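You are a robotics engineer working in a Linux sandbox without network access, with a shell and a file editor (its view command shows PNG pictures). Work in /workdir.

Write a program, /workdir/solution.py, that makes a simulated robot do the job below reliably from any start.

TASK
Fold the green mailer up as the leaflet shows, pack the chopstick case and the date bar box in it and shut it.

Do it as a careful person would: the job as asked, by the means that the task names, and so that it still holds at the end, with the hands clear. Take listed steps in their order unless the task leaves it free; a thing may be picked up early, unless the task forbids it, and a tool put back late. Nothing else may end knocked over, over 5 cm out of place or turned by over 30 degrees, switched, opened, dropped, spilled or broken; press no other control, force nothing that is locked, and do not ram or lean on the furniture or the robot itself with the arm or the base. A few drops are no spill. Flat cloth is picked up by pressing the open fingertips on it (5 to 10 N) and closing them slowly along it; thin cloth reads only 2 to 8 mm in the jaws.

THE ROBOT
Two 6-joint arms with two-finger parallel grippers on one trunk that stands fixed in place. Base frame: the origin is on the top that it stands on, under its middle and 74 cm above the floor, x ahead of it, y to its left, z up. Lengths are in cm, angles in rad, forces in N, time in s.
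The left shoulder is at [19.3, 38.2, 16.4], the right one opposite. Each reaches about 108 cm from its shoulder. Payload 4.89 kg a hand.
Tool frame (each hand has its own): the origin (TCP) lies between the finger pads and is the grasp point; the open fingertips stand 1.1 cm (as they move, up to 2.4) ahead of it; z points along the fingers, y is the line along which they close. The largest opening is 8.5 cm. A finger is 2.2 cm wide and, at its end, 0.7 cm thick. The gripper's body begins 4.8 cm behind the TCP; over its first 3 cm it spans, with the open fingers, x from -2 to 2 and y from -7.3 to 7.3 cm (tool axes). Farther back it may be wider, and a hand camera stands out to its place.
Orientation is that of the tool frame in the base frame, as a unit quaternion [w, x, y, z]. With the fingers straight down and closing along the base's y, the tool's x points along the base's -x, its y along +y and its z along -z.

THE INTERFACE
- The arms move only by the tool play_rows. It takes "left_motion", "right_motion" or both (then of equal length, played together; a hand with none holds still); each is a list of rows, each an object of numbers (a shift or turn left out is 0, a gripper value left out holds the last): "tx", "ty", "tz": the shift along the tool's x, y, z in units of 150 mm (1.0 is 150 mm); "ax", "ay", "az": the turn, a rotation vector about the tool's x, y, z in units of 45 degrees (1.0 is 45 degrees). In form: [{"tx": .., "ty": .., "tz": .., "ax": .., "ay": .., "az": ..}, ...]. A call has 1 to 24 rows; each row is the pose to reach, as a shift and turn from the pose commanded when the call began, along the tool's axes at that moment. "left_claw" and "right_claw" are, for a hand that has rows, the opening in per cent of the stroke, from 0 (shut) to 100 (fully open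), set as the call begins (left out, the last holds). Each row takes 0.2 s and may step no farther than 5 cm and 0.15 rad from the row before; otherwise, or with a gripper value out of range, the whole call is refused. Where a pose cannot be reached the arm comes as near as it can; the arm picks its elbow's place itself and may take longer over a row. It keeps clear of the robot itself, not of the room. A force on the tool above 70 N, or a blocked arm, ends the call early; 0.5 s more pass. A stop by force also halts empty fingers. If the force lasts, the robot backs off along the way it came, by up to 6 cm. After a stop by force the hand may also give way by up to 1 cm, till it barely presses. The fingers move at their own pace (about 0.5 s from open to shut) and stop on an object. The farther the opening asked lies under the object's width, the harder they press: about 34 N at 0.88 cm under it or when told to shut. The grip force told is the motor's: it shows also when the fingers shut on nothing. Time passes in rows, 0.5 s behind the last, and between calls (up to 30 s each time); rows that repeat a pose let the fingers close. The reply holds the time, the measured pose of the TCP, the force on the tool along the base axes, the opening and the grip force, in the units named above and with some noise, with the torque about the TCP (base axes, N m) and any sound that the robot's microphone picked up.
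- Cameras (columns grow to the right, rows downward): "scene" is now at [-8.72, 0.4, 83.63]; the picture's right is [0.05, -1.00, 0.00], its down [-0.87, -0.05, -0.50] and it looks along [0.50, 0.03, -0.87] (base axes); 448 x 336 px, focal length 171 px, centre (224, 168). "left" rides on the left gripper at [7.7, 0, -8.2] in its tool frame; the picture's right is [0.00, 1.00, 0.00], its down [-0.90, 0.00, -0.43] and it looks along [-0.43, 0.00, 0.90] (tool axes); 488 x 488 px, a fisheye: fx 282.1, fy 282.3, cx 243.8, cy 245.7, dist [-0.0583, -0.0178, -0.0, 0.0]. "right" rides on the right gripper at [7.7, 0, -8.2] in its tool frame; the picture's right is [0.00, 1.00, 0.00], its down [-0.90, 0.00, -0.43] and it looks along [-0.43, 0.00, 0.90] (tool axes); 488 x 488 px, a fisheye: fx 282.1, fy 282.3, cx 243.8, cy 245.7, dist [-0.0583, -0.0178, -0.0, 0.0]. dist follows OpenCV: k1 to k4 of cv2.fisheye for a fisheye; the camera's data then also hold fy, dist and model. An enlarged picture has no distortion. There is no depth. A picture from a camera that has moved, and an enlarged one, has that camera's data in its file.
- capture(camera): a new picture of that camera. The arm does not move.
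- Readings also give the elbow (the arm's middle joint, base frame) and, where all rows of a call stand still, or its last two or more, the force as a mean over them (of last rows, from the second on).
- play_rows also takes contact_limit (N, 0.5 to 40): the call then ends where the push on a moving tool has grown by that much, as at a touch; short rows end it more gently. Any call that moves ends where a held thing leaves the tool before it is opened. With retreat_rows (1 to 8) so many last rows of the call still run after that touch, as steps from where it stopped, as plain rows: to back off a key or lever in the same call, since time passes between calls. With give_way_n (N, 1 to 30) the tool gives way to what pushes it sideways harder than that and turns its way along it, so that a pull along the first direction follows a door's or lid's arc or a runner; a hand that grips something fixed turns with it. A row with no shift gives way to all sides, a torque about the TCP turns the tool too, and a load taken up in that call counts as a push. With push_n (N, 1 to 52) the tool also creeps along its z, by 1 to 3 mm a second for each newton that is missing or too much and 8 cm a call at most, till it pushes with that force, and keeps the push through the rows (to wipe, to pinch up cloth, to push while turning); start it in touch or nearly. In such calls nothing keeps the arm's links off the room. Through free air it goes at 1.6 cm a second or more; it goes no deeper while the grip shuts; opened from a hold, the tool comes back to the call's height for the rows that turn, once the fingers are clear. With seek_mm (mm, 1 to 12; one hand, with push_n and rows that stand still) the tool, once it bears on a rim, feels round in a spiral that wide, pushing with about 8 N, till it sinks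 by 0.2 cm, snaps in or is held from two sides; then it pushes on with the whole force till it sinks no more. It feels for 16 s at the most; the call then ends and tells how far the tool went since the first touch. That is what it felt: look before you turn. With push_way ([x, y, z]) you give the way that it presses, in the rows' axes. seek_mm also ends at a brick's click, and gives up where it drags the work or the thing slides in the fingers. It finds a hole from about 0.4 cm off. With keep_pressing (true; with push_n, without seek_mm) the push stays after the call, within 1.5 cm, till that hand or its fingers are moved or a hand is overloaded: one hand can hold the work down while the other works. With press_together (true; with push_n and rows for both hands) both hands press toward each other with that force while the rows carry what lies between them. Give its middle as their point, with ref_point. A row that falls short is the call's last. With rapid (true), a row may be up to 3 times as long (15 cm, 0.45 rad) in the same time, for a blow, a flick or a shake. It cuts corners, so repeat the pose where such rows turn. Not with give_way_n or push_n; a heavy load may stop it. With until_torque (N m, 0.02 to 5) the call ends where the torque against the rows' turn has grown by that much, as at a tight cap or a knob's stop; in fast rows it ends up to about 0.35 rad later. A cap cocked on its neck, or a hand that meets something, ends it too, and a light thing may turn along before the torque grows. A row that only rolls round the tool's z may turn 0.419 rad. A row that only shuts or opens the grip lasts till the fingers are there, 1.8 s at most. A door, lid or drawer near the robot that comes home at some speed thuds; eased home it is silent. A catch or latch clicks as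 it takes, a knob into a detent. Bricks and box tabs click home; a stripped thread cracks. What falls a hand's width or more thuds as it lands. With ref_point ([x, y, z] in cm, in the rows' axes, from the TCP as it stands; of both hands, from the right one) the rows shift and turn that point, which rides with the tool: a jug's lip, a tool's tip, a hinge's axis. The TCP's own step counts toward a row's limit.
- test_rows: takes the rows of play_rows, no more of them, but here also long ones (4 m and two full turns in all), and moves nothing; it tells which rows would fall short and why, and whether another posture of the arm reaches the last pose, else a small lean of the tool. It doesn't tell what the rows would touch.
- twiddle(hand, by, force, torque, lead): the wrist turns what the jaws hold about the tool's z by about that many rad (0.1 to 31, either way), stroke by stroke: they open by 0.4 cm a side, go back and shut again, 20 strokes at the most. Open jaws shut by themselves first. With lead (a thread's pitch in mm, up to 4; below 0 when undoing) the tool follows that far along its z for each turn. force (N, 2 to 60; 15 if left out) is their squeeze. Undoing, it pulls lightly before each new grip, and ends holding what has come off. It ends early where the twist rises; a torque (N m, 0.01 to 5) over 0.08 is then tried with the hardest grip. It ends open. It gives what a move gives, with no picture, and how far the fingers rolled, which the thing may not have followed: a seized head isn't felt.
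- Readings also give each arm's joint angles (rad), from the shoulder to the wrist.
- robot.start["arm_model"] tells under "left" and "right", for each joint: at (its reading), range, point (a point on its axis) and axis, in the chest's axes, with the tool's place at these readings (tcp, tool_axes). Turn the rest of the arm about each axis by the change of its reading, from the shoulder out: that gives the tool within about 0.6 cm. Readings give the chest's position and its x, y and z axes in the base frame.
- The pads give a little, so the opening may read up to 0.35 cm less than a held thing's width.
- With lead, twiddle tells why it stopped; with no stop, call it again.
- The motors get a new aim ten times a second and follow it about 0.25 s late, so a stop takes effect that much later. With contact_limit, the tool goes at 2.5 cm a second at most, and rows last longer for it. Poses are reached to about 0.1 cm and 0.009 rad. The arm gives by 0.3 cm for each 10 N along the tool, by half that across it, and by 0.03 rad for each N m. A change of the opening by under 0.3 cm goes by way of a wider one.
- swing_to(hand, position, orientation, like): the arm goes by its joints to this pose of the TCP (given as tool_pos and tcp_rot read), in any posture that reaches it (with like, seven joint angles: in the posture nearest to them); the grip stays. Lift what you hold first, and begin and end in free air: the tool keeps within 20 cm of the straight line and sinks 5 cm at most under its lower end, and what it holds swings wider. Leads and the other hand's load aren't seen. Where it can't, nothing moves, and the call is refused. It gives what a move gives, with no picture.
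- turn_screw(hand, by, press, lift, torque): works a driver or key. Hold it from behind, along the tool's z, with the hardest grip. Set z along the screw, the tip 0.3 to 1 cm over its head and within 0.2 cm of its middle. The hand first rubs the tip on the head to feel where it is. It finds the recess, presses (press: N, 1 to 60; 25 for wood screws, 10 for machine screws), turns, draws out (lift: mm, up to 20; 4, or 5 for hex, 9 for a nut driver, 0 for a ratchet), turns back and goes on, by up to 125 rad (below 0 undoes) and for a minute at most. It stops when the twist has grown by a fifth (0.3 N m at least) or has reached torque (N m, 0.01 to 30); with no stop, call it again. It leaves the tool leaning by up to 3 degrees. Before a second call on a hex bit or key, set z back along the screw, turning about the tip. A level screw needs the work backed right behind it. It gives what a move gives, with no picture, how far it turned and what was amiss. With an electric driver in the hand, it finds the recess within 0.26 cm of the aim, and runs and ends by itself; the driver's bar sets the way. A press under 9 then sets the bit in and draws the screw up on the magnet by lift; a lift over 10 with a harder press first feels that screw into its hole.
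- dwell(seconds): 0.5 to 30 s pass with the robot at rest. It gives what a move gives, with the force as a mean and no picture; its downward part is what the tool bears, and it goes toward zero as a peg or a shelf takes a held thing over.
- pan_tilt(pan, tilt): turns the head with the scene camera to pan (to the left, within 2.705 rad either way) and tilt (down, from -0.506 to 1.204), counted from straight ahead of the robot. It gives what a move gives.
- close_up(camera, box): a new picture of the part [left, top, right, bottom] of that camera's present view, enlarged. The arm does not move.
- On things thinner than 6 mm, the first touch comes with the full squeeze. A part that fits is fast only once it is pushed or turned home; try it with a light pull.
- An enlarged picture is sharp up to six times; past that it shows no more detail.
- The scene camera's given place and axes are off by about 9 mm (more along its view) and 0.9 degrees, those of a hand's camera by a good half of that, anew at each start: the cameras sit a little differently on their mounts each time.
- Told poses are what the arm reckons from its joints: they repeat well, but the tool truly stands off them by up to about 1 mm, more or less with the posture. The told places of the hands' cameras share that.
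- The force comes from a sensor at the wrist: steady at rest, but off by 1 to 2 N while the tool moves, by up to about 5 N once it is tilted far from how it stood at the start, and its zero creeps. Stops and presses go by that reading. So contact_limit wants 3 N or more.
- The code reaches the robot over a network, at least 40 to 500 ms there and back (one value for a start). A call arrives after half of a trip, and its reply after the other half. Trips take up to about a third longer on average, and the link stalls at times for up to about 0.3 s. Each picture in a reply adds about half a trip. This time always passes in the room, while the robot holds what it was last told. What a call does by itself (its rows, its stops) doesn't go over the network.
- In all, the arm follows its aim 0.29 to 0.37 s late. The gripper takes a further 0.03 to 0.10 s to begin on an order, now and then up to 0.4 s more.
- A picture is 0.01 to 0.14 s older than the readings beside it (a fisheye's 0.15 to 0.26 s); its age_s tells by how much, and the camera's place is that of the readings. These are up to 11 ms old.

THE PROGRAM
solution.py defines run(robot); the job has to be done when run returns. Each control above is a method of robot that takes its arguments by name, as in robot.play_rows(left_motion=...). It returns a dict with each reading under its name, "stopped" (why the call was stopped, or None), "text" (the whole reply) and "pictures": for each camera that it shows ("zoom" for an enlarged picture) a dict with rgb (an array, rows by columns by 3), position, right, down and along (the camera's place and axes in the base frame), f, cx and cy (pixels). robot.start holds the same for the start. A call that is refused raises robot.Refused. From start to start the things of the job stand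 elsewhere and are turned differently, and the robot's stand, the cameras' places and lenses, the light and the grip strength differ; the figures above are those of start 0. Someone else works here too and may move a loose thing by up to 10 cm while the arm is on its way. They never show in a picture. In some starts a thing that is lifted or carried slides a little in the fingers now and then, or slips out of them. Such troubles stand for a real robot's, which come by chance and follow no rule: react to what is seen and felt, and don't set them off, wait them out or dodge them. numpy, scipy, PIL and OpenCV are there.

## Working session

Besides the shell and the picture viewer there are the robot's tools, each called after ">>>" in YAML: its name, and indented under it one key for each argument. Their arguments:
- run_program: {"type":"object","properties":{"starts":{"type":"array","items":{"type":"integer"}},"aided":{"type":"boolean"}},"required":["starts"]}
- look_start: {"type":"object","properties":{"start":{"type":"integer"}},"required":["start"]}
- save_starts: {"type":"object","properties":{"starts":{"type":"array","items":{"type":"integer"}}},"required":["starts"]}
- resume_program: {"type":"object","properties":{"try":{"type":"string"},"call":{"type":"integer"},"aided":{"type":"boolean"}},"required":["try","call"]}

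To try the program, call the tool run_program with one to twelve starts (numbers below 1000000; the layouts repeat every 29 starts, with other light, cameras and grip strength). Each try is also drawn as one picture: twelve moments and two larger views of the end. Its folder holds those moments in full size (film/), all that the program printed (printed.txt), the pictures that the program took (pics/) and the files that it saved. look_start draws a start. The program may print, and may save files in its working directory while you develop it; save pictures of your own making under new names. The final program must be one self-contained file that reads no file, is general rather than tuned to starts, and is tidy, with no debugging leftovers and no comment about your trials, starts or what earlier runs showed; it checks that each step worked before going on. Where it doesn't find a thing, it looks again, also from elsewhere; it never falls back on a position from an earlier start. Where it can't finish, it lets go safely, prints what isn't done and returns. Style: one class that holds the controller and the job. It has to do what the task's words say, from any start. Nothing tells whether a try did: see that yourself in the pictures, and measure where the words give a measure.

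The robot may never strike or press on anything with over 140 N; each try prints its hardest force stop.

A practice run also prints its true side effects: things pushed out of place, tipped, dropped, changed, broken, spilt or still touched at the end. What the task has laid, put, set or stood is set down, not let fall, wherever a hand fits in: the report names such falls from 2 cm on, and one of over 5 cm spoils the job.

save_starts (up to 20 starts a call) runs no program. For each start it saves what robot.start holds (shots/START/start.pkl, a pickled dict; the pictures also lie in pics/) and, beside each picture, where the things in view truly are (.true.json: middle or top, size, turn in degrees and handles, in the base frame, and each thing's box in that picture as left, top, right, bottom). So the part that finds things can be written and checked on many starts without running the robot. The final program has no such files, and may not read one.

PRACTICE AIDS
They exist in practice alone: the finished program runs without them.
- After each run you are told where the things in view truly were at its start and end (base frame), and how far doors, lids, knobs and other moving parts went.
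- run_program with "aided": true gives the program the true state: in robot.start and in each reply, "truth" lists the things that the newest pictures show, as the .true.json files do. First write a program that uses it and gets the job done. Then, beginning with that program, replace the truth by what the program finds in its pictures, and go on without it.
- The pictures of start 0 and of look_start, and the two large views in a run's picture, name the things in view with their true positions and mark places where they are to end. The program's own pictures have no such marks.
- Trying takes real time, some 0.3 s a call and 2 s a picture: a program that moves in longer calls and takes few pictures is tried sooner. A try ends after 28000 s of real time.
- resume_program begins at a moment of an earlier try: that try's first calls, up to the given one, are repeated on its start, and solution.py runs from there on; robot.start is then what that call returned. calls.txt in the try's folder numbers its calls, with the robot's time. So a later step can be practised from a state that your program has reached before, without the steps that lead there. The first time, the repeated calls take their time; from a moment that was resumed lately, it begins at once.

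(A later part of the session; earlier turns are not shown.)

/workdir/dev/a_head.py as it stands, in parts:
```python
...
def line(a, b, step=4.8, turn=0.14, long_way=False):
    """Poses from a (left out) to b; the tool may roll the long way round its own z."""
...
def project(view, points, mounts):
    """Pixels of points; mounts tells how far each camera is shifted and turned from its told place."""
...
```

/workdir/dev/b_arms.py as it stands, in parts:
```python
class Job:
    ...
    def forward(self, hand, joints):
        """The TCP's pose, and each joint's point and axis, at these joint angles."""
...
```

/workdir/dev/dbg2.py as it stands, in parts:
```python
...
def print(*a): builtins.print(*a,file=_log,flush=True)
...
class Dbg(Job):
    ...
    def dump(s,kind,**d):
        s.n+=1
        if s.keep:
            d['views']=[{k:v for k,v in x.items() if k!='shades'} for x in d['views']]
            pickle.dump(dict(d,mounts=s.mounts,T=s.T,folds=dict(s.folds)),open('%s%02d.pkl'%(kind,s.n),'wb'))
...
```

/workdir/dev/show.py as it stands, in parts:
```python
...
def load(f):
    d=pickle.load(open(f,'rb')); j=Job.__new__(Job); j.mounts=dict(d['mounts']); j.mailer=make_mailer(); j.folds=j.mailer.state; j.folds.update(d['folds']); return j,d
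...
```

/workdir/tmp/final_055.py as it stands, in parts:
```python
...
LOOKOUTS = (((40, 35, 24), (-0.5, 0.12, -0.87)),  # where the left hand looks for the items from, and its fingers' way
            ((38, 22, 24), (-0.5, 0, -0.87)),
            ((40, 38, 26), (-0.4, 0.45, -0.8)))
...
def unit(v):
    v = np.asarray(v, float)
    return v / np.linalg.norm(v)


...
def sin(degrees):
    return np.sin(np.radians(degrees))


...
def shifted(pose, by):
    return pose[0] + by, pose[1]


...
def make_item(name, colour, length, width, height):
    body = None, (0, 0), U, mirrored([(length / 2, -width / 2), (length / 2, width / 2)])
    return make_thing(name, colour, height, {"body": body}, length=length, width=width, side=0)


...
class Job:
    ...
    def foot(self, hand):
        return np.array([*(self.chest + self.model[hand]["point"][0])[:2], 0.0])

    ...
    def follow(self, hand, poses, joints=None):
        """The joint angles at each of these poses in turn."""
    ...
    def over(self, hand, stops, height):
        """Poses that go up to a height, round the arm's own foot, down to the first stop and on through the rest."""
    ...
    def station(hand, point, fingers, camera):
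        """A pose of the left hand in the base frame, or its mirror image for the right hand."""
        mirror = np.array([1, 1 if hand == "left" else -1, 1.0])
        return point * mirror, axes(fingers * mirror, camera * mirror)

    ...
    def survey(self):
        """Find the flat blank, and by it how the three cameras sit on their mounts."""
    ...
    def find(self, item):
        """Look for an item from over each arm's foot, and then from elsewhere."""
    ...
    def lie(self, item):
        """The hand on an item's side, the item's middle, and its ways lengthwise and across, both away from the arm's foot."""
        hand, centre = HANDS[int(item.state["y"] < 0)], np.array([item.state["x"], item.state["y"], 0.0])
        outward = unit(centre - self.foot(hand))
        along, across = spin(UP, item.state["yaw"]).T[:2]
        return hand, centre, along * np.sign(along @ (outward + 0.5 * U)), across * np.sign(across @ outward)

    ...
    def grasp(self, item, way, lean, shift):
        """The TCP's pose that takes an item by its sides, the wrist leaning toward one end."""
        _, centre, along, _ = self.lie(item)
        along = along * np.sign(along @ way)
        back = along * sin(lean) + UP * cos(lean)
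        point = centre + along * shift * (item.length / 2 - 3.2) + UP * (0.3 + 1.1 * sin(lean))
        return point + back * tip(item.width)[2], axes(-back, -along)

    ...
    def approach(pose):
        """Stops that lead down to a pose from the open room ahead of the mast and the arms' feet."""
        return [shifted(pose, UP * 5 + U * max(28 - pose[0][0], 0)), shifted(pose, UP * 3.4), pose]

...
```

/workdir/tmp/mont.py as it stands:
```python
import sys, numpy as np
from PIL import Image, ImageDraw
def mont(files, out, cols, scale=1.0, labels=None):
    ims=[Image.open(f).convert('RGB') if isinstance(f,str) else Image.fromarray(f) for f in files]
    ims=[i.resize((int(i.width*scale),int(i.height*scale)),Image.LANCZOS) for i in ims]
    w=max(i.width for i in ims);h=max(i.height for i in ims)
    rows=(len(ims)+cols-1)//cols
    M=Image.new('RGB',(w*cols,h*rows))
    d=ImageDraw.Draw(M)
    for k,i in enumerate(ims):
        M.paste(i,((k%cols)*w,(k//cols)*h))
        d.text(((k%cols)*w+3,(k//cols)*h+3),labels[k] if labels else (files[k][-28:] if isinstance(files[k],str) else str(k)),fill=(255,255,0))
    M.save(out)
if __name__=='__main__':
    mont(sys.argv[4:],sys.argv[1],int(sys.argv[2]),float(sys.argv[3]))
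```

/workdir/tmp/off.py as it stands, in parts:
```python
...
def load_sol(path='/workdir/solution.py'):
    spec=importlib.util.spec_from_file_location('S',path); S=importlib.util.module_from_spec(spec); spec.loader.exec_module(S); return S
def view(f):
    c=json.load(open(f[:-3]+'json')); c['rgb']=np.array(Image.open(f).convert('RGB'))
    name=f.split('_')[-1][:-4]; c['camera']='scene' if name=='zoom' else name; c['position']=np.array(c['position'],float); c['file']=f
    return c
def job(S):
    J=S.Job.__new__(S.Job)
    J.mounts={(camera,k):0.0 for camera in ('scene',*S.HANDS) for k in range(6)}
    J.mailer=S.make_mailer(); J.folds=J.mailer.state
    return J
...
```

View /workdir/runs/060_start2010/film.png

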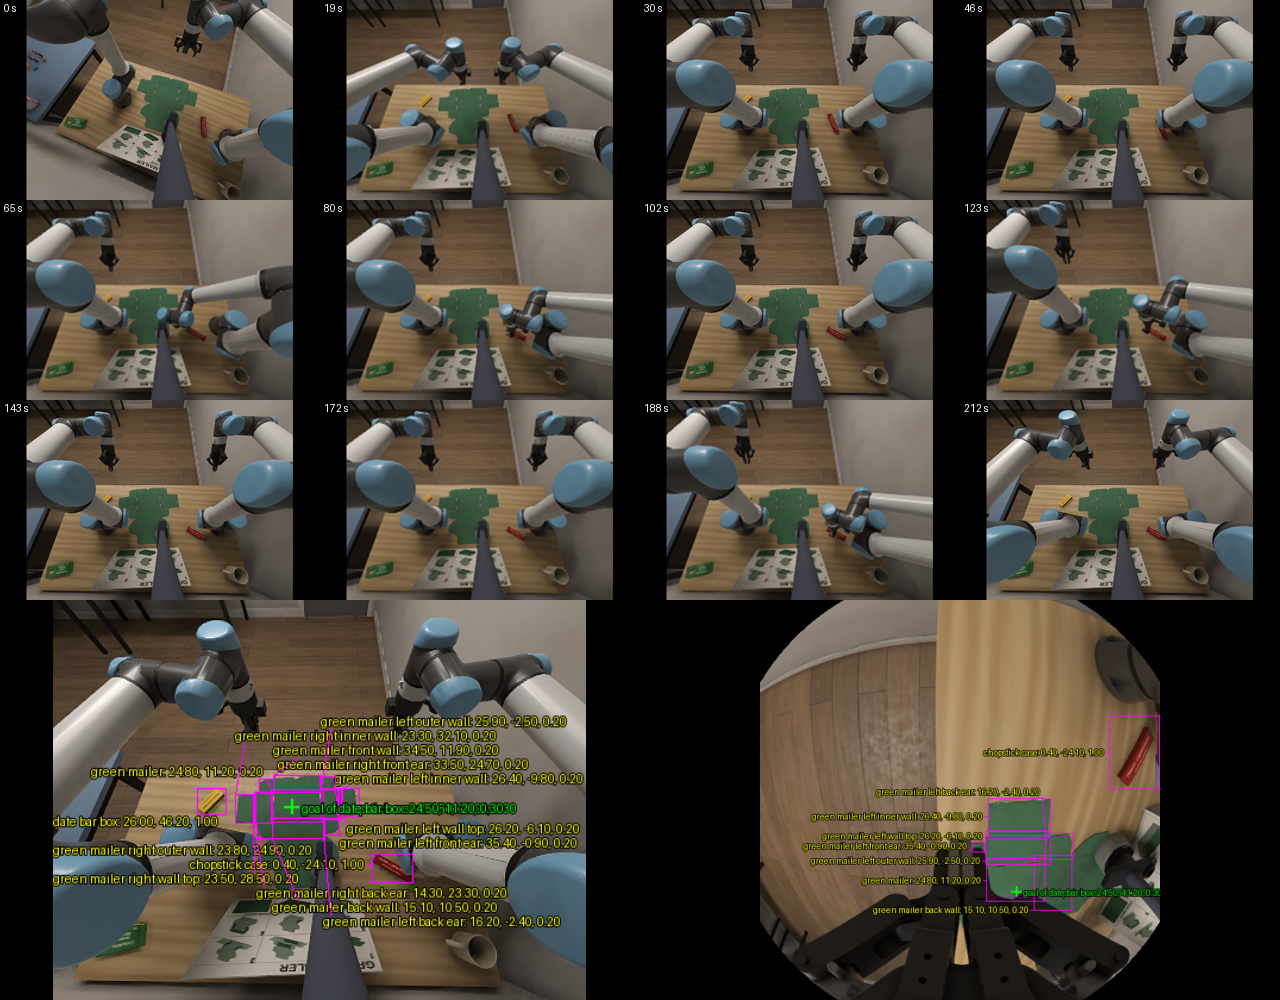

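```bash
cd /workdir && cat runs/060_start2010/calls.txt | sed -n 15,75p | tr '\n' ';'; echo; ls runs/060_start2010/pics | grep png | tr '\n' ' '; echo; cat tmp/off.py | head -60; cat tmp/o22.py; cat dev/dbg2.py
```

```text
15 29.5 s play_rows;16 29.6 s capture;17 29.8 s capture;18 30.0 s capture;19 33.0 s play_rows;20 33.2 s test_rows;21 34.6 s play_rows;22 34.7 s capture;23 34.9 s capture;24 35.2 s capture;25 38.0 s play_rows;26 38.2 s test_rows;27 38.4 s test_rows;28 41.4 s play_rows;29 41.5 s capture;30 43.6 s play_rows;31 45.9 s play_rows;32 46.1 s capture;33 46.3 s capture;34 46.5 s capture;35 49.5 s play_rows;36 49.6 s test_rows;37 49.9 s test_rows;38 50.0 s test_rows;39 51.8 s play_rows;40 52.0 s test_rows;41 52.1 s test_rows;42 52.4 s test_rows;43 52.5 s test_rows;44 52.7 s test_rows;45 57.7 s play_rows;46 59.8 s play_rows;47 65.0 s play_rows;48 67.2 s play_rows;49 71.7 s play_rows;50 71.9 s capture;51 72.1 s capture;52 72.3 s capture;53 75.3 s play_rows;54 75.4 s test_rows;55 80.4 s play_rows;56 81.4 s play_rows;57 83.8 s play_rows;58 84.8 s play_rows;59 88.1 s play_rows;60 91.7 s play_rows;61 93.7 s play_rows;62 93.8 s close_up;63 94.0 s capture;64 94.2 s capture;65 96.1 s play_rows;66 97.7 s play_rows;67 101.5 s play_rows;68 101.7 s capture;69 101.9 s capture;70 102.1 s capture;71 105.0 s play_rows;72 105.1 s test_rows;73 106.5 s play_rows;74 106.7 s capture;75 106.9 s capture;
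000_left.png 000_right.png 000_scene.png 005_left.png 006_right.png 010_left.png 011_right.png 013_left.png 014_right.png 016_scene.png 017_zoom.png 020_scene.png 021_left.png 022_right.png 026_scene.png 027_left.png 028_right.png 034_right.png 037_scene.png 038_left.png 039_right.png 059_scene.png 060_left.png 061_right.png 074_zoom.png 075_left.png 076_right.png 081_scene.png 082_left.png 083_right.png 087_scene.png 088_left.png 089_right.png 101_zoom.png 102_left.png 103_right.png 108_scene.png 109_left.png 110_right.png 114_scene.png 115_left.png 116_right.png 128_zoom.png 129_left.png 130_right.png 135_scene.png 136_left.png 137_right.png 141_scene.png 142_left.png 143_right.png 154_zoom.png 155_left.png 156_right.png 
import sys,glob,json,pickle,numpy as np,importlib.util,cv2
from PIL import Image
sys.path.insert(0,'/workdir/tmp')
from mont import mont
def load_sol(path='/workdir/solution.py'):
    spec=importlib.util.spec_from_file_location('S',path); S=importlib.util.module_from_spec(spec); spec.loader.exec_module(S); return S
def view(f):
    c=json.load(open(f[:-3]+'json')); c['rgb']=np.array(Image.open(f).convert('RGB'))
    name=f.split('_')[-1][:-4]; c['camera']='scene' if name=='zoom' else name; c['position']=np.array(c['position'],float); c['file']=f
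    return c
def job(S):
    J=S.Job.__new__(S.Job)
    J.mounts={(camera,k):0.0 for camera in ('scene',*S.HANDS) for k in range(6)}
    J.mailer=S.make_mailer(); J.folds=J.mailer.state
    return J
def draw(S,J,v,state=None,thing=None):
    im=v['rgb'].copy(); thing=thing or J.mailer
    for face in S.plates(thing,state or thing.state):
        px=S.project(v,face,J.mounts)[1]
        cv2.polylines(im,[np.int32(np.clip(px,-3000,3000)*16)],True,(255,0,255),1,cv2.LINE_AA,4)
    return im
exec(open('/workdir/tmp/off.py').read())
S=load_sol(); np.set_printoptions(precision=2,suppress=True,linewidth=200)
D='/workdir/runs/054_start1022/pics/'
vs=[view(f) for f in sorted(glob.glob(D+'*.png'))[3:11]]
J=job(S); it=iter(vs[:7])
class R:
    def pan_tilt(s,**k): return {}
J.robot=R(); J.take_reply=lambda r:None; J.spread=lambda *a:None; J.snap=lambda c:next(it); J.zoom=lambda *a:vs[7]
J.survey(); print([J.folds[k] for k in S.PLACE]); bar=S.make_item("the date bar box","yellow",10.5,4.6,2.0)
for n in (19,34,48,63,77,91,105):
    it=iter([view(D+'%03d_%s.png'%(n+k,c)) for k,c in enumerate(('scene','left','right'))])
    J.find(bar); print(n,np.array([bar.state[k] for k in S.PLACE]))

import os, builtins, pickle, traceback
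np.set_printoptions(precision=2,suppress=True,linewidth=220)
_log=open('log.txt','w')
def print(*a): builtins.print(*a,file=_log,flush=True)
START=int(os.getcwd().split('start')[-1].split('_')[0]) if 'start' in os.getcwd() else -1
NAMES={'front':'front wall','back':'back wall','lid':'lid','flap':'tuck flap'}
for _s,_n in ((1,'right'),(-1,'left')):
    for _k,_v in (('front ear','front ear'),('back ear','back ear'),('wing','lid wing'),('outer','outer wall'),('top','wall top'),('inner','inner wall')): NAMES[_k,_s]=_n+' '+_v
def short(k): return k if isinstance(k,str) else ''.join(w[0] for w in k[0].split())+'+-'[k[1]<0]
class Dbg(Job):
    aided=False; keep=True
    def __init__(s,robot,resume=None):
        s.aided='truth' in robot.start
        if resume:
            robot.start.update(robot.dwell(seconds=0.5)); robot.start.setdefault('pictures',{'scene':None}); robot.start['pictures'].setdefault('scene',None); robot.start['arm_model']=resume['model']
        super().__init__(robot); s.T={}; s.n=0; s.calls=0
        s.resume=resume; s.k=0; s.upto=99
        if resume:
            s.mounts=resume['mounts']; s.folds.update(resume['folds']); s.head=s.snap('scene'); s.bar.state.update(resume['bar']); s.case.state.update(resume['case'])
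            s.far_edge=resume['front']; s.bench=resume['benches']; s.k=resume['k']; s.bar.side,s.case.side=resume['sides']
    def survey(s):
        if not s.resume: super().survey(); s.save()
    def steps(s): return list(super().steps())[s.k:s.upto]
    def do(s,action,wanted):
        super().do(action,wanted); s.k+=1; s.save()
    def save(s):
        fl=lambda d:{k:float(v) for k,v in d.items()}
        print('-- %d done t=%.1f'%(s.k,s.reply['clock']))
        open('state_%d.txt'%s.k,'w').write(repr(dict(model=s.model,mounts=fl(s.mounts),folds=fl(s.folds),front=float(s.far_edge),bar=fl(s.bar.state),case=fl(s.case.state),k=s.k,sides=(s.bar.side,s.case.side),
            benches={k:tuple(map(float,b)) for k,b in s.bench.items()})))
    def glanced(s,agreed,moved):
        if agreed<0.8 or moved>0.5: print('GLANCE t=%.0f ag %.2f moved %.1f'%(s.reply['clock'],agreed,moved),s.merr(),s.counts,' '.join('%s:%.0f/%.0f'%(short(k),s.folds[k],v) for k,v in s.true().items() if abs(v-s.folds[k])>7))
    def troubled(s,e):
        print('TROUBLE t=%.0f'%s.reply['clock'],[f.name+':%d'%f.lineno for f in traceback.extract_tb(e.__traceback__)][1:]); s.f('left'); s.f('right'); s.tell()
    def note(s,stopped,short):
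        if stopped and 'changed by as much' not in stopped: print('STOP',stopped[:110])
        known=('clock','stopped','text','pictures','truth','chest','head pan','left_','right_','left joints','right joints')
        for k,v in s.reply.items():
            if not k.startswith(known+('stops so far','hardest press')): print('  !!',k[:60],str(v)[:160])
    def got(s,r):
        if s.reply['clock']!=getattr(s,'tT',None): s.T={}
        s.tT=s.reply['clock']; s.T.update({t['name'].replace('green mailer ',''):t for t in r.get('truth',[])})
        t=s.T.get('leaflet')
        if t:
            old=getattr(s,'leaf',t['centre']); s.leaf=t['centre']
            if old!=s.leaf: print('!! LEAFLET t=%.0f'%s.tT,old,s.leaf)
    def true(s): return {k:s.T[n]['now'] for k,n in NAMES.items() if n in s.T and 'now' in s.T[n]}
    def merr(s):
        m=s.T.get('green mailer')
        return 'err %s%s'%((s.local(np.array(m['centre']))[:2]*-1).round(2),'%.1f'%wrap(s.folds['yaw']-m['yaw'])+(' tilt %d'%m['tilt'] if m['tilt'] else '')) if m else ''
    def its(s): return ' '.join('%s %s %d%s'%(n[0],s.local(np.array(t['centre'])).round(1),wrap(t['yaw']-s.folds['yaw'],180),' tilt%d'%t['tilt'] if t.get('tilt') else '') for n,t in s.T.items() if n in ('chopstick case','date bar box') and np.abs(s.local(np.array(t['centre'])))[0]<14)
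    def tell(s,cam='scene'):
        if not s.aided or QUIET: return
        s.snap(cam); print('  t=%.0f'%s.reply['clock'],s.merr(),' '.join('%s:%.0f'%(short(k),v) for k,v in s.true().items() if abs(v-s.folds[k])>4),s.its())
    def dump(s,kind,**d):
        s.n+=1
        if s.keep:
            d['views']=[{k:v for k,v in x.items() if k!='shades'} for x in d['views']]
            pickle.dump(dict(d,mounts=s.mounts,T=s.T,folds=dict(s.folds)),open('%s%02d.pkl'%(kind,s.n),'wb'))
    def looked(s,views,believed,creases,agreed,lost):
        s.dump('look',views=views,believed=dict(believed),creases=creases); tr=s.true()
        print('LOOK%d t=%.0f'%(s.n,s.reply['clock']),'%.1f %.1f %.1f'%tuple(s.folds[k] for k in PLACE),s.merr(),'ag %.2f'%agreed,'LOST'*lost,s.counts[-3:],' '.join('%s:%.0f/%s'%(short(k),s.folds[k],'%.0f'%tr[k] if k in tr else '') for k in NAMES if k in creases or abs(tr.get(k,s.folds[k])-s.folds[k])>5),s.its())
    def found(s,item,views,tag):
        s.dump('item',views=views,item=item.name,state=dict(item.state)); t=s.T.get(item.name[4:]); st=item.state
        print('ITEM%d t=%.0f'%(s.n,s.reply['clock']),item.colour,tag,'%.1f %.1f %.0f'%(st['x'],st['y'],st['yaw']),'err %.2f %.2f %.1f'%(st['x']-t['centre'][0],st['y']-t['centre'][1],wrap(st['yaw']-t['yaw'],180)) if t else '',s.counts)
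    def f(s,h,tag=''):
        p,R=s.pose(h); w=s.opening(h)
        print(tag,h[0],s.local(p+R@tip(w)).round(1),'F',s.push(h).round(0),'w',w)
QUIET=False
def run(robot):
    b=Dbg(robot,RESUME)
    try: main(b,robot); print('END t=%.0f'%b.reply['clock'])
    except Exception as e:
        print('FAILED',repr(e),[f.name+':%d'%f.lineno for f in traceback.extract_tb(e.__traceback__)][1:]); b.f('left'); b.f('right'); b.tell()
RESUME=None
```

```bash
cd /workdir && cat > solution.py <<'E'
def run(robot):
    print(robot.start.get("stopped"))
    print(robot.start["text"])
E
grep -n "#D" dev/*.py | cut -c1-190; cat dev/ed.py
```

```text
dev/b_arms.py:129:            #D self.note(stopped, short)
dev/b_arms.py:261:        #D self.got(reply)
dev/b_arms.py:275:        #D self.got(reply)
dev/b_arms.py:322:        #D self.counts = [(int(a), int(b)) for a, b in counts]
dev/b_arms.py:342:        #D self.glanced(agreed, moved)
dev/b_arms.py:367:        #D self.looked(views, believed, creases, agreed, lost)
dev/build.py:3:def final(): return re.sub(r'(?m)^ *#D .*\n','',src)
dev/build.py:4:def debug(): return re.sub(r'(?m)^( *)#D ',r'\1',src)
dev/c_job.py:19:                #D self.looked([*views, enlarged], self.folds, (), agreed, False)
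dev/c_job.py:45:            #D self.found(item, views, 'find %.2f' % agreed)
dev/c_job.py:86:                    #D print('  plan', item.colour, hand, way[:2], lean, shift)
dev/c_job.py:110:                #D print('  shove', item.colour, shift[:2], behind[:2])
dev/c_job.py:126:        #D self.found(item, [view], 'hover %.2f' % agreed)
dev/c_job.py:139:            #D self.f(hand, 'touched')
dev/c_job.py:184:        #D self.found(item, [view], 'inside %.2f' % shown)
dev/c_job.py:207:        #D self.f(hand, 'laid')
dev/c_job.py:225:            #D self.f(hand, 'slid from %.1f' % start)
dev/c_job.py:262:        #D self.f(hand, 'pried off %.2f twist %.0f' % (off, twist))
dev/c_job.py:304:        #D print('squeeze gap %.1f' % gap, idle, squeeze())
dev/c_job.py:479:        #D self.f(self.hand(side), 'steady')
dev/c_job.py:533:        #D self.f(hand, 'ear up')
dev/c_job.py:546:        #D self.f(hand, 'shut')
dev/c_job.py:556:                #D self.f(hand, 'pushed %.1f %s' % (z, self.heard))
dev/c_job.py:558:        #D self.f(hand, 'NOCLICK %.1f %s' % (z, self.heard)); self.tell()
dev/c_job.py:652:            #D self.f('left', 'creased'); self.f('right'); self.tell()
dev/c_job.py:659:        #D self.f('left', 'wings in'); self.f('right'); self.tell()
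dev/c_job.py:663:        #D self.f('left', 'lid down'); self.f('right'); self.tell()
dev/c_job.py:690:            #D self.f(hand, 'flap'); self.tell()
dev/c_job.py:701:        #D self.f(hand, 'press')
dev/c_job.py:708:        #D self.f(hand, 'square'); self.f(backer); self.tell()
dev/c_job.py:747:                #D self.troubled(trouble)
dev/c_job.py:762:            #D self.troubled(trouble)
A,B,C='/workdir/dev/a_head.py','/workdir/dev/b_arms.py','/workdir/dev/c_job.py'
def sub(f,a,b):
    s=open(f).read(); assert s.count(a)==1,(a,s.count(a)); open(f,'w').write(s.replace(a,b))
def between(f,a,b,new):
    s=open(f).read(); assert s.count(a)==1,(a,s.count(a)); i=s.index(a); j=s.index(b,i); open(f,'w').write(s[:i]+new+s[j:])
```

>>> resume_program:
  try: "060_start2010"
  call: 55

```text
start 2010: the program ran to its end; ended at 80 s after 0 calls; force stops 0; side effects: none; picture: runs/061_start2010/film.png
truly, at the start (base frame, cm): green mailer middle [24.8, 11.2, 0.2], turned 94.0 degrees; chopstick case middle [8.2, -22.8, 1.0], turned -163.0 degrees; green mailer inside top [24.5, 11.2, 0.3], turned 94.0 degrees; date bar box middle [26.0, 46.2, 1.0], turned 144.0 degrees; green mailer front wall middle [34.5, 11.9, 0.2], turned to 0.0 degrees (shut 90.0, open 0.0); green mailer left front ear middle [35.4, -0.9, 0.2], turned to -0.0 degrees (shut 90.0, open 0.0); green mailer left outer wall middle [25.9, -2.5, 0.2], turned to 0.0 degrees (shut 90.0, open 0.0); green mailer left wall top middle [26.2, -6.1, 0.2], turned to 0.0 degrees (shut 90.0, open 0.0); green mailer right front ear middle [33.5, 24.7, 0.2], turned to -0.0 degrees (shut 90.0, open 0.0); green mailer left inner wall middle [26.4, -9.8, 0.2], turned to 0.0 degrees (shut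 90.0, open 0.0); green mailer left back ear middle [16.2, -2.4, 0.2], turned to 0.0 degrees (shut 90.0, open 0.0); green mailer back wall middle [15.1, 10.5, 0.2], turned to -0.0 degrees (shut 90.0, open 0.0); green mailer right outer wall middle [23.8, 24.9, 0.2], turned to 0.0 degrees (shut 90.0, open 0.0); green mailer right wall top middle [23.5, 28.5, 0.2], turned to 0.0 degrees (shut 90.0, open 0.0); green mailer right back ear middle [14.3, 23.3, 0.2], turned to 0.0 degrees (shut 90.0, open 0.0); green mailer right inner wall middle [23.3, 32.1, 0.2], turned to 0.0 degrees (shut 90.0, open 0.0)
truly, at the end (base frame, cm): green mailer middle [24.8, 11.2, 0.2], turned 94.0 degrees; chopstick case middle [0.4, -24.1, 1.0], turned -120.0 degrees; green mailer inside top [24.5, 11.2, 0.3], turned 94.0 degrees; date bar box middle [26.0, 46.2, 1.0], turned 144.0 degrees; green mailer left lid wing middle [6.3, -1.9, 0.2], turned to 0.0 degrees (shut 90.0, open 0.0); green mailer left back ear middle [16.2, -2.4, 0.2], turned to 0.0 degrees (shut 90.0, open 0.0); green mailer right front ear middle [33.5, 24.7, 0.2], turned to -0.0 degrees (shut 90.0, open 0.0); green mailer left inner wall middle [26.4, -9.8, 0.2], turned to 0.0 degrees (shut 90.0, open 0.0); green mailer right inner wall middle [23.3, 32.1, 0.2], turned to 0.0 degrees (shut 90.0, open 0.0); green mailer right wall top middle [23.5, 28.5, 0.2], turned to 0.0 degrees (shut 90.0, open 0.0); green mailer left wall top middle [26.2, -6.1, 0.2], turned to 0.0 degrees (shut 90.0, open 0.0); green mailer right outer wall middle [23.8, 24.9, 0.2], turned to 0.0 degrees (shut 90.0, open 0.0); green mailer left outer wall middle [25.9, -2.5, 0.2], turned to 0.0 degrees (shut 90.0, open 0.0); green mailer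 tuck flap middle [-3.6, 9.0, 0.2], turned to -0.0 degrees (shut 90.0, open 0.0); green mailer lid middle [5.6, 9.7, 0.2], turned to -0.0 degrees (shut 90.0, open 0.0); mug middle [-22.5, -42.0, 4.8], turned 78.0 degrees
truly, parts that move: green mailer front wall turns from 90 (shut) to 0 (open) degrees: 0 at the start, 0 to 0 on the way, 0 at the end; green mailer left front ear turns from 90 (shut) to 0 (open) degrees: -0 at the start, -0 to -0 on the way, -0 at the end; green mailer left outer wall turns from 90 (shut) to 0 (open) degrees: 0 at the start, 0 to 0 on the way, 0 at the end; green mailer left wall top turns from 90 (shut) to 0 (open) degrees: 0 at the start, 0 to 0 on the way, 0 at the end; green mailer right front ear turns from 90 (shut) to 0 (open) degrees: -0 at the start, -0 to -0 on the way, -0 at the end; green mailer left inner wall turns from 90 (shut) to 0 (open) degrees: 0 at the start, 0 to 0 on the way, 0 at the end; green mailer left back ear turns from 90 (shut) to 0 (open) degrees: 0 at the start, 0 to 0 on the way, 0 at the end; green mailer back wall turns from 90 (shut) to 0 (open) degrees: -0 at the start, -0 to -0 on the way, -0 at the end
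stopped in row 16 (right hand): the arm was blocked (forearm on something outside); the commanded pose is now the measured one
clock: 80.4
left_tool_pos: [40.0, 35.03, 23.96]
left_tcp_rot: [-0.256, -0.016, 0.964, 0.068]
left_contact_force: [3.0, 0.0, -0.1]
left_ft_torque: [-0.06, 0.34, 0.07]
left_gripper_width: 0.0
left_grip_force: 34.9
left_joint angles: [-0.077, -0.04, 0.0, 1.848, 1.293, 1.731, 0.0]
left_elbow: [4.29, 41.21, 58.9]
right_tool_pos: [1.62, -21.9, 6.31]
right_tcp_rot: [-0.184, -0.481, 0.85, -0.114]
right_contact_force: [-0.8, 0.8, 1.2]
right_ft_torque: [-0.06, -0.18, 0.09]
right_gripper_width: 5.84
right_grip_force: 0.0
right_joint angles: [1.072, -0.342, 0.0, 2.571, 1.791, 1.569, 0.04]
right_elbow: [-1.5, -54.21, 56.43]
right joints allow a turn about the tool's z of: [2.967, -2.967]
the right forearm leant on something, up to 41 N
chest position: [-0.0, -0.0, 16.41]
chest axes: [[1.0, 0.0, 0.0], [0.0, 1.0, 0.0], [0.0, 0.0, 1.0]]
head pan, tilt: [0.002, 1.15]
hardest press of base, trunk or arm so far: 35 N
stops so far: 1
stopped in row 16 (right hand): the arm was blocked (forearm on something outside); the commanded pose is now the measured one
```

```bash
cd /workdir && cp tmp/final_055.py solution.py && python3 - <<'E'
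exec(open('/workdir/tmp/off.py').read())
S=load_sol(); np.set_printoptions(precision=2,suppress=True,linewidth=200)
D='/workdir/runs/060_start2010/pics/'
vs=[view(f) for f in sorted(glob.glob(D+'*.png'))[3:11]]
J=job(S); it=iter(vs[:7])
class R:
    def pan_tilt(s,**k): return {}
J.robot=R(); J.take_reply=lambda r:None; J.spread=lambda *a:None; J.snap=lambda c:next(it); J.zoom=lambda *a:vs[7]
J.survey(); print([J.folds[k] for k in S.PLACE]); case=S.make_item("case","red",14,3.4,1.9)
for n in (26,37,59,87):
    it=iter([view(D+'%03d_%s.png'%(n+k,c)) for k,c in enumerate(('scene','left','right'))])
    J.find(case); print(n,np.array([case.state[k] for k in S.PLACE]))
E
```

```text
[np.float64(24.89717701717486), np.float64(11.242807332638005), np.float64(93.94508805260313)]
26 [  8.22 -22.49  16.38]
37 [  3.66 -28.55  18.33]
59 [  0.36 -23.86  58.71]
87 [  0.36 -23.84  58.83]
```

```bash
cd /workdir && python3 - <<'E'
exec(open('/workdir/tmp/off.py').read())
S=load_sol(); np.set_printoptions(precision=2,suppress=True,linewidth=200)
J=job(S)
ims=[];lab=[]
for d in ['060_start2010','060_start2001','060_start2003','060_start2011','055_start1059','055_start1069']:
    f=sorted(glob.glob('runs/%s/pics/*_scene.png'%d))[1]
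    v=view(f); im=cv2.resize(v['rgb'],None,fx=1.5,fy=1.5)
    for y in (-55,-60,-65,-70,-80,55,60,65,70,80):
        P=np.array([[x,y,-74] for x in (20,220)],float)
        px=S.project(v,P,J.mounts)*1.5
        cv2.line(im,tuple(np.int32(px[0])),tuple(np.int32(px[1])),(255,0,255) if abs(y)==60 else (0,255,255),1)
    ims.append(im);lab.append(d)
mont(ims,'tmp/m.png',3,0.8,lab)
st=pickle.load(open(sorted(glob.glob('shots/*/start.pkl'))[0],'rb'))
print(np.array(st['arm_model']['right']['point'])+st['chest position'], np.array(st['arm_model']['right']['axis']), st['arm_model']['right']['at'])
J.model=st['arm_model'];J.chest=np.array(st['chest position'])
p,R,pts,ws=J.forward('right',[1.072, -0.342, 0.0, 2.571, 1.791, 1.569, 0.04]); print(p,pts,ws)
E
```

```text
[[  6.02 -41.99  16.41]
 [  5.18 -28.22  16.41]
 [  5.18 -28.22  16.41]
 [ 12.18 -40.91  58.46]
 [ 50.35 -38.6   49.82]
 [ 49.58 -25.92  49.82]
 [ 59.56 -25.31  39.82]] [[ 0.    0.    1.  ]
 [-0.06  1.    0.  ]
 [ 0.    0.    0.  ]
 [-0.06  1.    0.  ]
 [ 0.06 -1.    0.  ]
 [-1.   -0.06  0.  ]
 [-0.    0.   -1.  ]] [0.06056, 0.14678, 0.0, 1.64602, 1.79245, 1.57062, 0.06091]
[  1.65 -21.91   6.32] [[  6.02 -41.99  16.41]
 [ -6.1  -35.4   16.41]
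 [ -6.1  -35.4   16.41]
 [ -1.42 -54.18  56.46]
 [ 13.42 -26.95  32.47]
 [  2.26 -20.87  32.47]
 [  4.55 -16.63  19.17]] [[ 0.    0.    1.  ]
 [-0.88  0.48  0.  ]
 [ 0.    0.    0.  ]
 [-0.88  0.48 -0.  ]
 [ 0.88 -0.48  0.  ]
 [-0.43 -0.8   0.42]
 [-0.2  -0.37 -0.91]]
```

View /workdir/tmp/m.png

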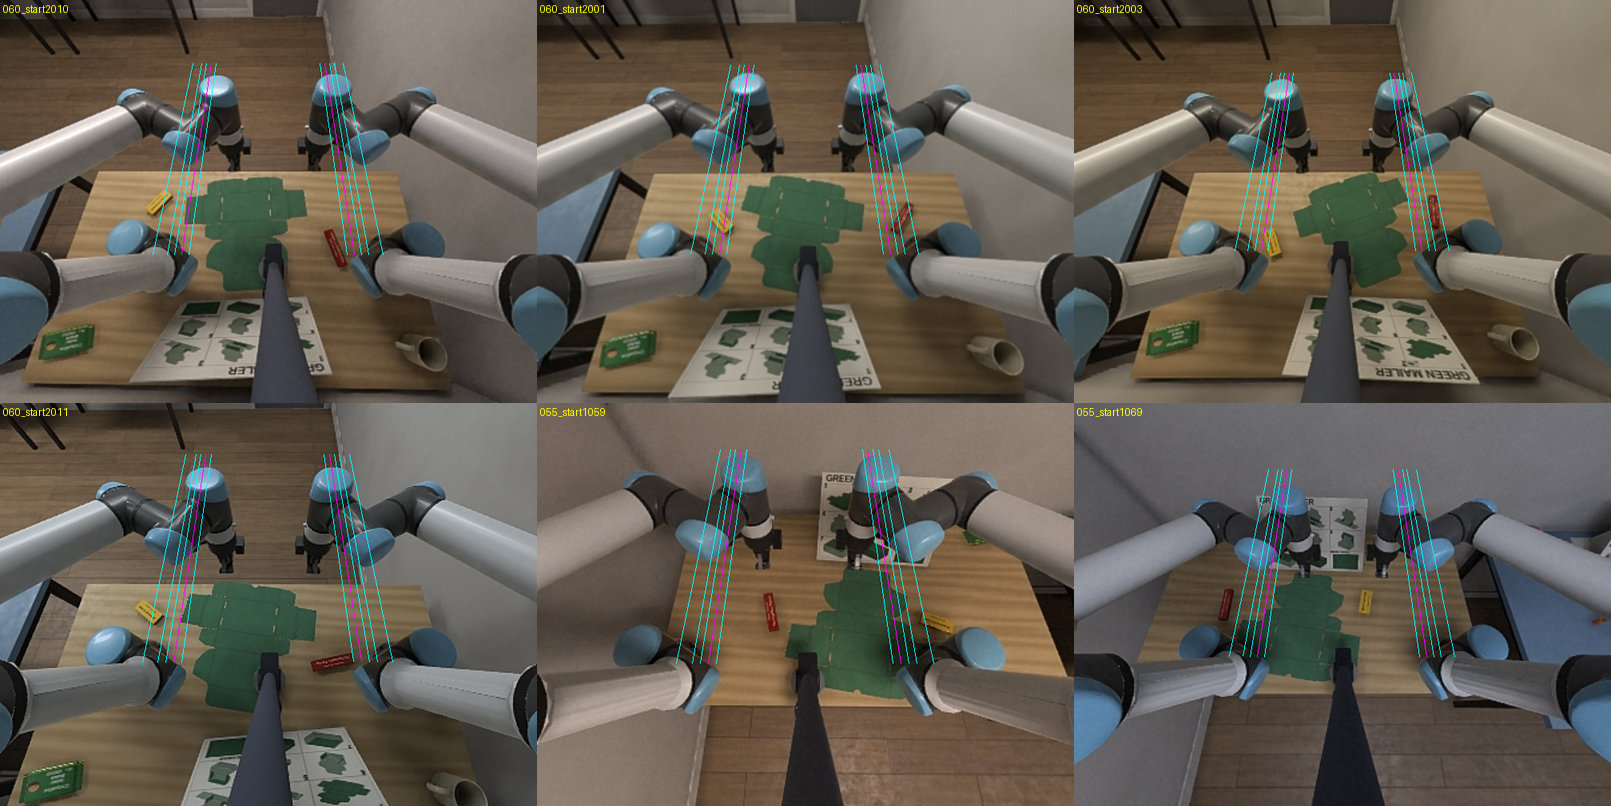

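```bash
cd /workdir && cat > tmp/wall.py <<'E'
exec(open('/workdir/tmp/off.py').read())
S=load_sol(); np.set_printoptions(precision=1,suppress=True,linewidth=200)
from multiprocessing import Pool
runs={}
for d in sorted(glob.glob('runs/05[345]_*')+glob.glob('runs/060_*')):
    runs[int(d.split('start')[1])%29]=d
def one(k):
    d=runs[k]
    vs=[view(f) for f in sorted(glob.glob(d+'/pics/*.png'))[3:11]]
    J=job(S); it=iter(vs[:7])
    class R:
        def pan_tilt(s,**k): return {}
    J.robot=R(); J.take_reply=lambda r:None; J.spread=lambda *a:None; J.snap=lambda c:next(it); J.zoom=lambda *a:vs[7]
    try: J.survey()
    except Exception as e: return k,d,None,None
    v=vs[6]
    xs=np.arange(50,-40,-0.5); ys=np.arange(90,-90,-0.5)
    P=np.stack([*np.meshgrid(xs,ys,indexing='ij'),np.zeros((len(xs),len(ys)))],-1)
    px=S.project(v,P,J.mounts).astype(np.float32)
    im=cv2.remap(v['rgb'],px[...,0],px[...,1],cv2.INTER_LINEAR)
    for y in (-70,-60,-50,50,60,70):
        c=int((90-y)*2); im[::4,c]=(255,0,255) if abs(y)==60 else (0,255,255)
    return k,d,im,J.mounts
if __name__=='__main__':
    out=Pool(4).map(one,sorted(runs))
    pickle.dump(out,open('tmp/wall.pkl','wb'))
    out=[o for o in out if o[2] is not None]
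    mont([o[2] for o in out],'tmp/m.png',5,0.9,['%d %s'%(o[0],o[1][-4:]) for o in out])
E
nproc; time OMP_NUM_THREADS=1 python3 tmp/wall.py
```

```text
2
real	1m48.338s
user	2m59.260s
sys	0m31.196s
```

View /workdir/tmp/m.png

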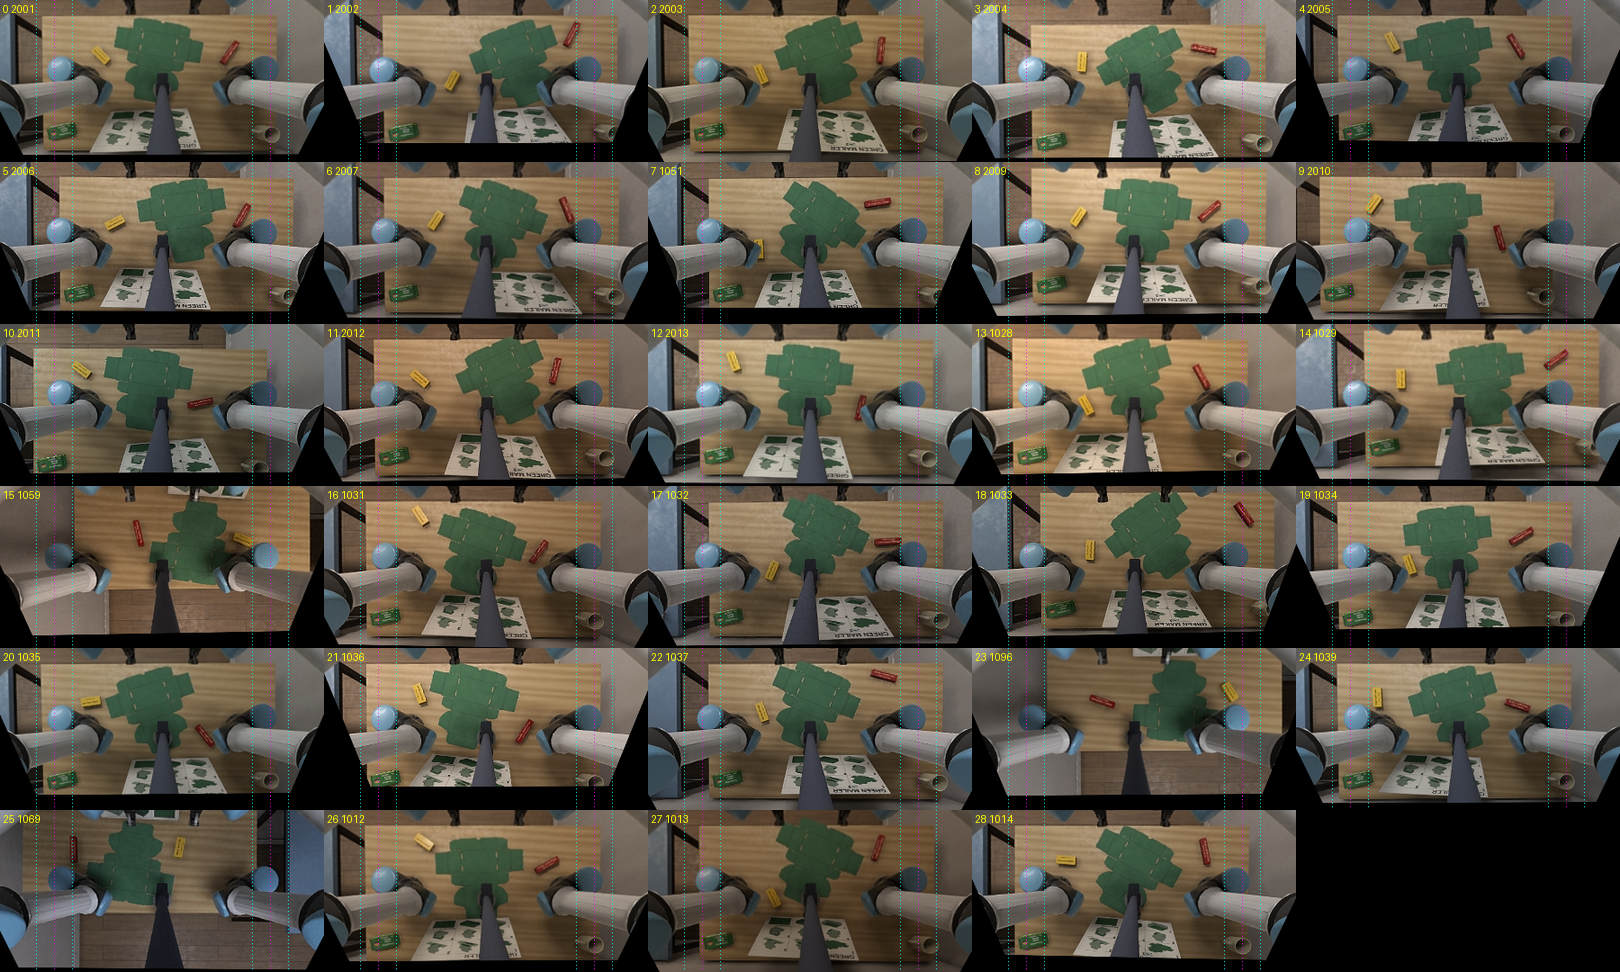

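```bash
cd /workdir && grep -n "SIDE_ROOM\|ELBOW_BACK" dev/*.py && cat > tmp/elb.py <<'E'
exec(open('/workdir/tmp/off.py').read())
S=load_sol('/workdir/tmp/final_055.py'); np.set_printoptions(precision=1,suppress=True,linewidth=200)
st=pickle.load(open(sorted(glob.glob('shots/*/start.pkl'))[0],'rb'))
class R:
    start=st
J=S.Job(R()); J.folds.update(x=25,y=0,yaw=90)
J.reply=dict(J.reply)
for h in S.HANDS:
    path=J.over(h,[J.station(h,np.array(S.LOOKOUTS[0][0],float),np.array(S.LOOKOUTS[0][1]),-S.U)],24)
    J.reply[h+'_joint angles']=J.follow(h,path)[-1]; J.aim[h]=path[-1]
def options(item):
    hand,centre,along,_=J.lie(item); out=[]
    for lean,shift in ((25,0),(25,1),(12,1),(40,1),(50,1)):
        for way in (along,-along):
            if way[0]*S.sin(lean)<=-0.22: continue
            pose=J.grasp(item,way,lean,shift)
            nearer=S.shifted(pose,0.8*S.unit(J.foot(hand)-centre))
            path=J.over(hand,J.approach(pose),14)+[nearer]
            E=np.array([J.forward(hand,q)[2][3] for q in J.follow(hand,path)])
            out.append('%d/%d%s:%.0f,%.0f'%(lean,shift,'+' if way is along else '-',E[:,0].min(),abs(E[:,1]).max()))
    return ' '.join(out)
if __name__=='__main__':
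  for it,x,y,yaw in [(J.case,8.2,-22.8,17),(J.case,0.4,-24,59),(J.case,3.7,-28.5,18),(J.case,6.3,-20.8,-78),(J.case,3.7,-27.5,166),(J.bar,5.6,18.8,151),(J.bar,8.9,26.8,23),(J.bar,1.9,28.1,3),(J.bar,3.2,21,-24),(J.bar,16,25.9,117),(J.case,20.5,-36.6,145),(J.case,22.5,-37.9,79),(J.case,20.2,-43.5,-30),(J.case,29,-35,0),(J.case,29,-46,0),(J.case,23,-26,0)]:
    it.state.update(x=x,y=y,yaw=yaw); print(it.colour,x,y,yaw,'|',options(it))
E
python3 tmp/elb.py; ls shots | wc -l
```

```text
dev/a_head.py:25:ELBOW_BACK = -21.0  # the elbows stay ahead of this, clear of the wall behind
dev/a_head.py:26:SIDE_ROOM = 60.0  # and the wrists within this to either side
dev/b_arms.py:206:            if links[3, 0] < ELBOW_BACK or abs(links[:, 1]).max() > max(SIDE_ROOM, abs(p[1]) + 10) or abs(joints[6]) > ROLL_RANGE + 0.08:
dev/core.py:12:ELBOW_BACK = -20.0
dev/core.py:174:            if self.forward(hand, joints)[2][3, 0] < ELBOW_BACK or abs(joints[6]) > 3.0:
red 8.2 -22.8 17 | 25/0+:-11,51 25/1+:-7,48 12/1+:-14,53 12/1-:-29,74 40/1+:1,43 50/1+:6,41
red 0.4 -24 59 | 25/0+:-5,56 25/0-:-33,82 25/1+:-1,52 25/1-:-30,41 12/1+:-8,59 12/1-:-35,68 40/1+:4,43 50/1+:4,41
red 3.7 -28.5 18 | 25/0+:-26,52 25/1+:-20,50 12/1+:-31,53 12/1-:-32,60 40/1+:-8,46 50/1+:-0,43
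red 6.3 -20.8 -78 | 25/0+:-2,50 25/0-:-36,41 25/1+:-0,46 25/1-:-32,41 12/1+:-3,53 12/1-:-36,46 40/1+:1,43 40/1-:-20,41 50/1+:2,42 50/1-:-26,68
red 3.7 -27.5 166 | 25/0+:-35,41 25/1+:-32,41 12/1+:-35,41 12/1-:-28,74 40/1+:-21,41 50/1+:-11,42
yellow 5.6 18.8 151 | 25/0+:-3,50 25/1+:-2,49 12/1+:-6,54 12/1-:-18,67 40/1+:4,43 50/1+:6,41
yellow 8.9 26.8 23 | 25/0+:-31,41 25/1+:-28,41 12/1+:-35,41 12/1-:-24,70 40/1+:-17,41 50/1+:-7,42
yellow 1.9 28.1 3 | 25/0+:-36,41 25/1+:-34,41 12/1+:-36,43 12/1-:-36,77 40/1+:-23,41 50/1+:-13,41
yellow 3.2 21 -24 | 25/0+:-8,54 25/1+:-6,52 12/1+:-11,58 12/1-:-24,70 40/1+:1,45 50/1+:6,41
yellow 16 25.9 117 | 25/0+:-5,48 25/0-:-26,41 25/1+:-2,47 25/1-:-24,41 12/1+:-11,50 12/1-:-35,41 40/1+:3,42 50/1+:4,41
red 20.5 -36.6 145 | 25/0+:-12,41 25/1+:-9,41 12/1+:-16,40 12/1-:-34,41 40/1+:-1,41 50/1+:2,44
red 22.5 -37.9 79 | 25/0+:-15,43 25/0-:-13,41 25/1+:-11,45 25/1-:-11,41 12/1+:-19,41 12/1-:-15,41 40/1+:-4,45 40/1-:-8,41 50/1+:0,43 50/1-:-7,41
red 20.2 -43.5 -30 | 25/0+:-7,40 25/1+:-5,40 12/1+:-11,40 12/1-:-23,41 40/1+:1,42 50/1+:3,46
red 29 -35 0 | 25/0+:-6,41 25/1+:-1,42 12/1+:-9,41 12/1-:-28,41 40/1+:5,43 50/1+:7,43
red 29 -46 0 | 25/0+:-5,41 25/1+:-1,42 12/1+:-7,40 12/1-:-17,41 40/1+:5,45 50/1+:6,47
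red 23 -26 0 | 25/0+:-5,42 25/1+:-5,42 12/1+:-11,43 12/1-:-28,51 40/1+:3,41 50/1+:5,41
29
```

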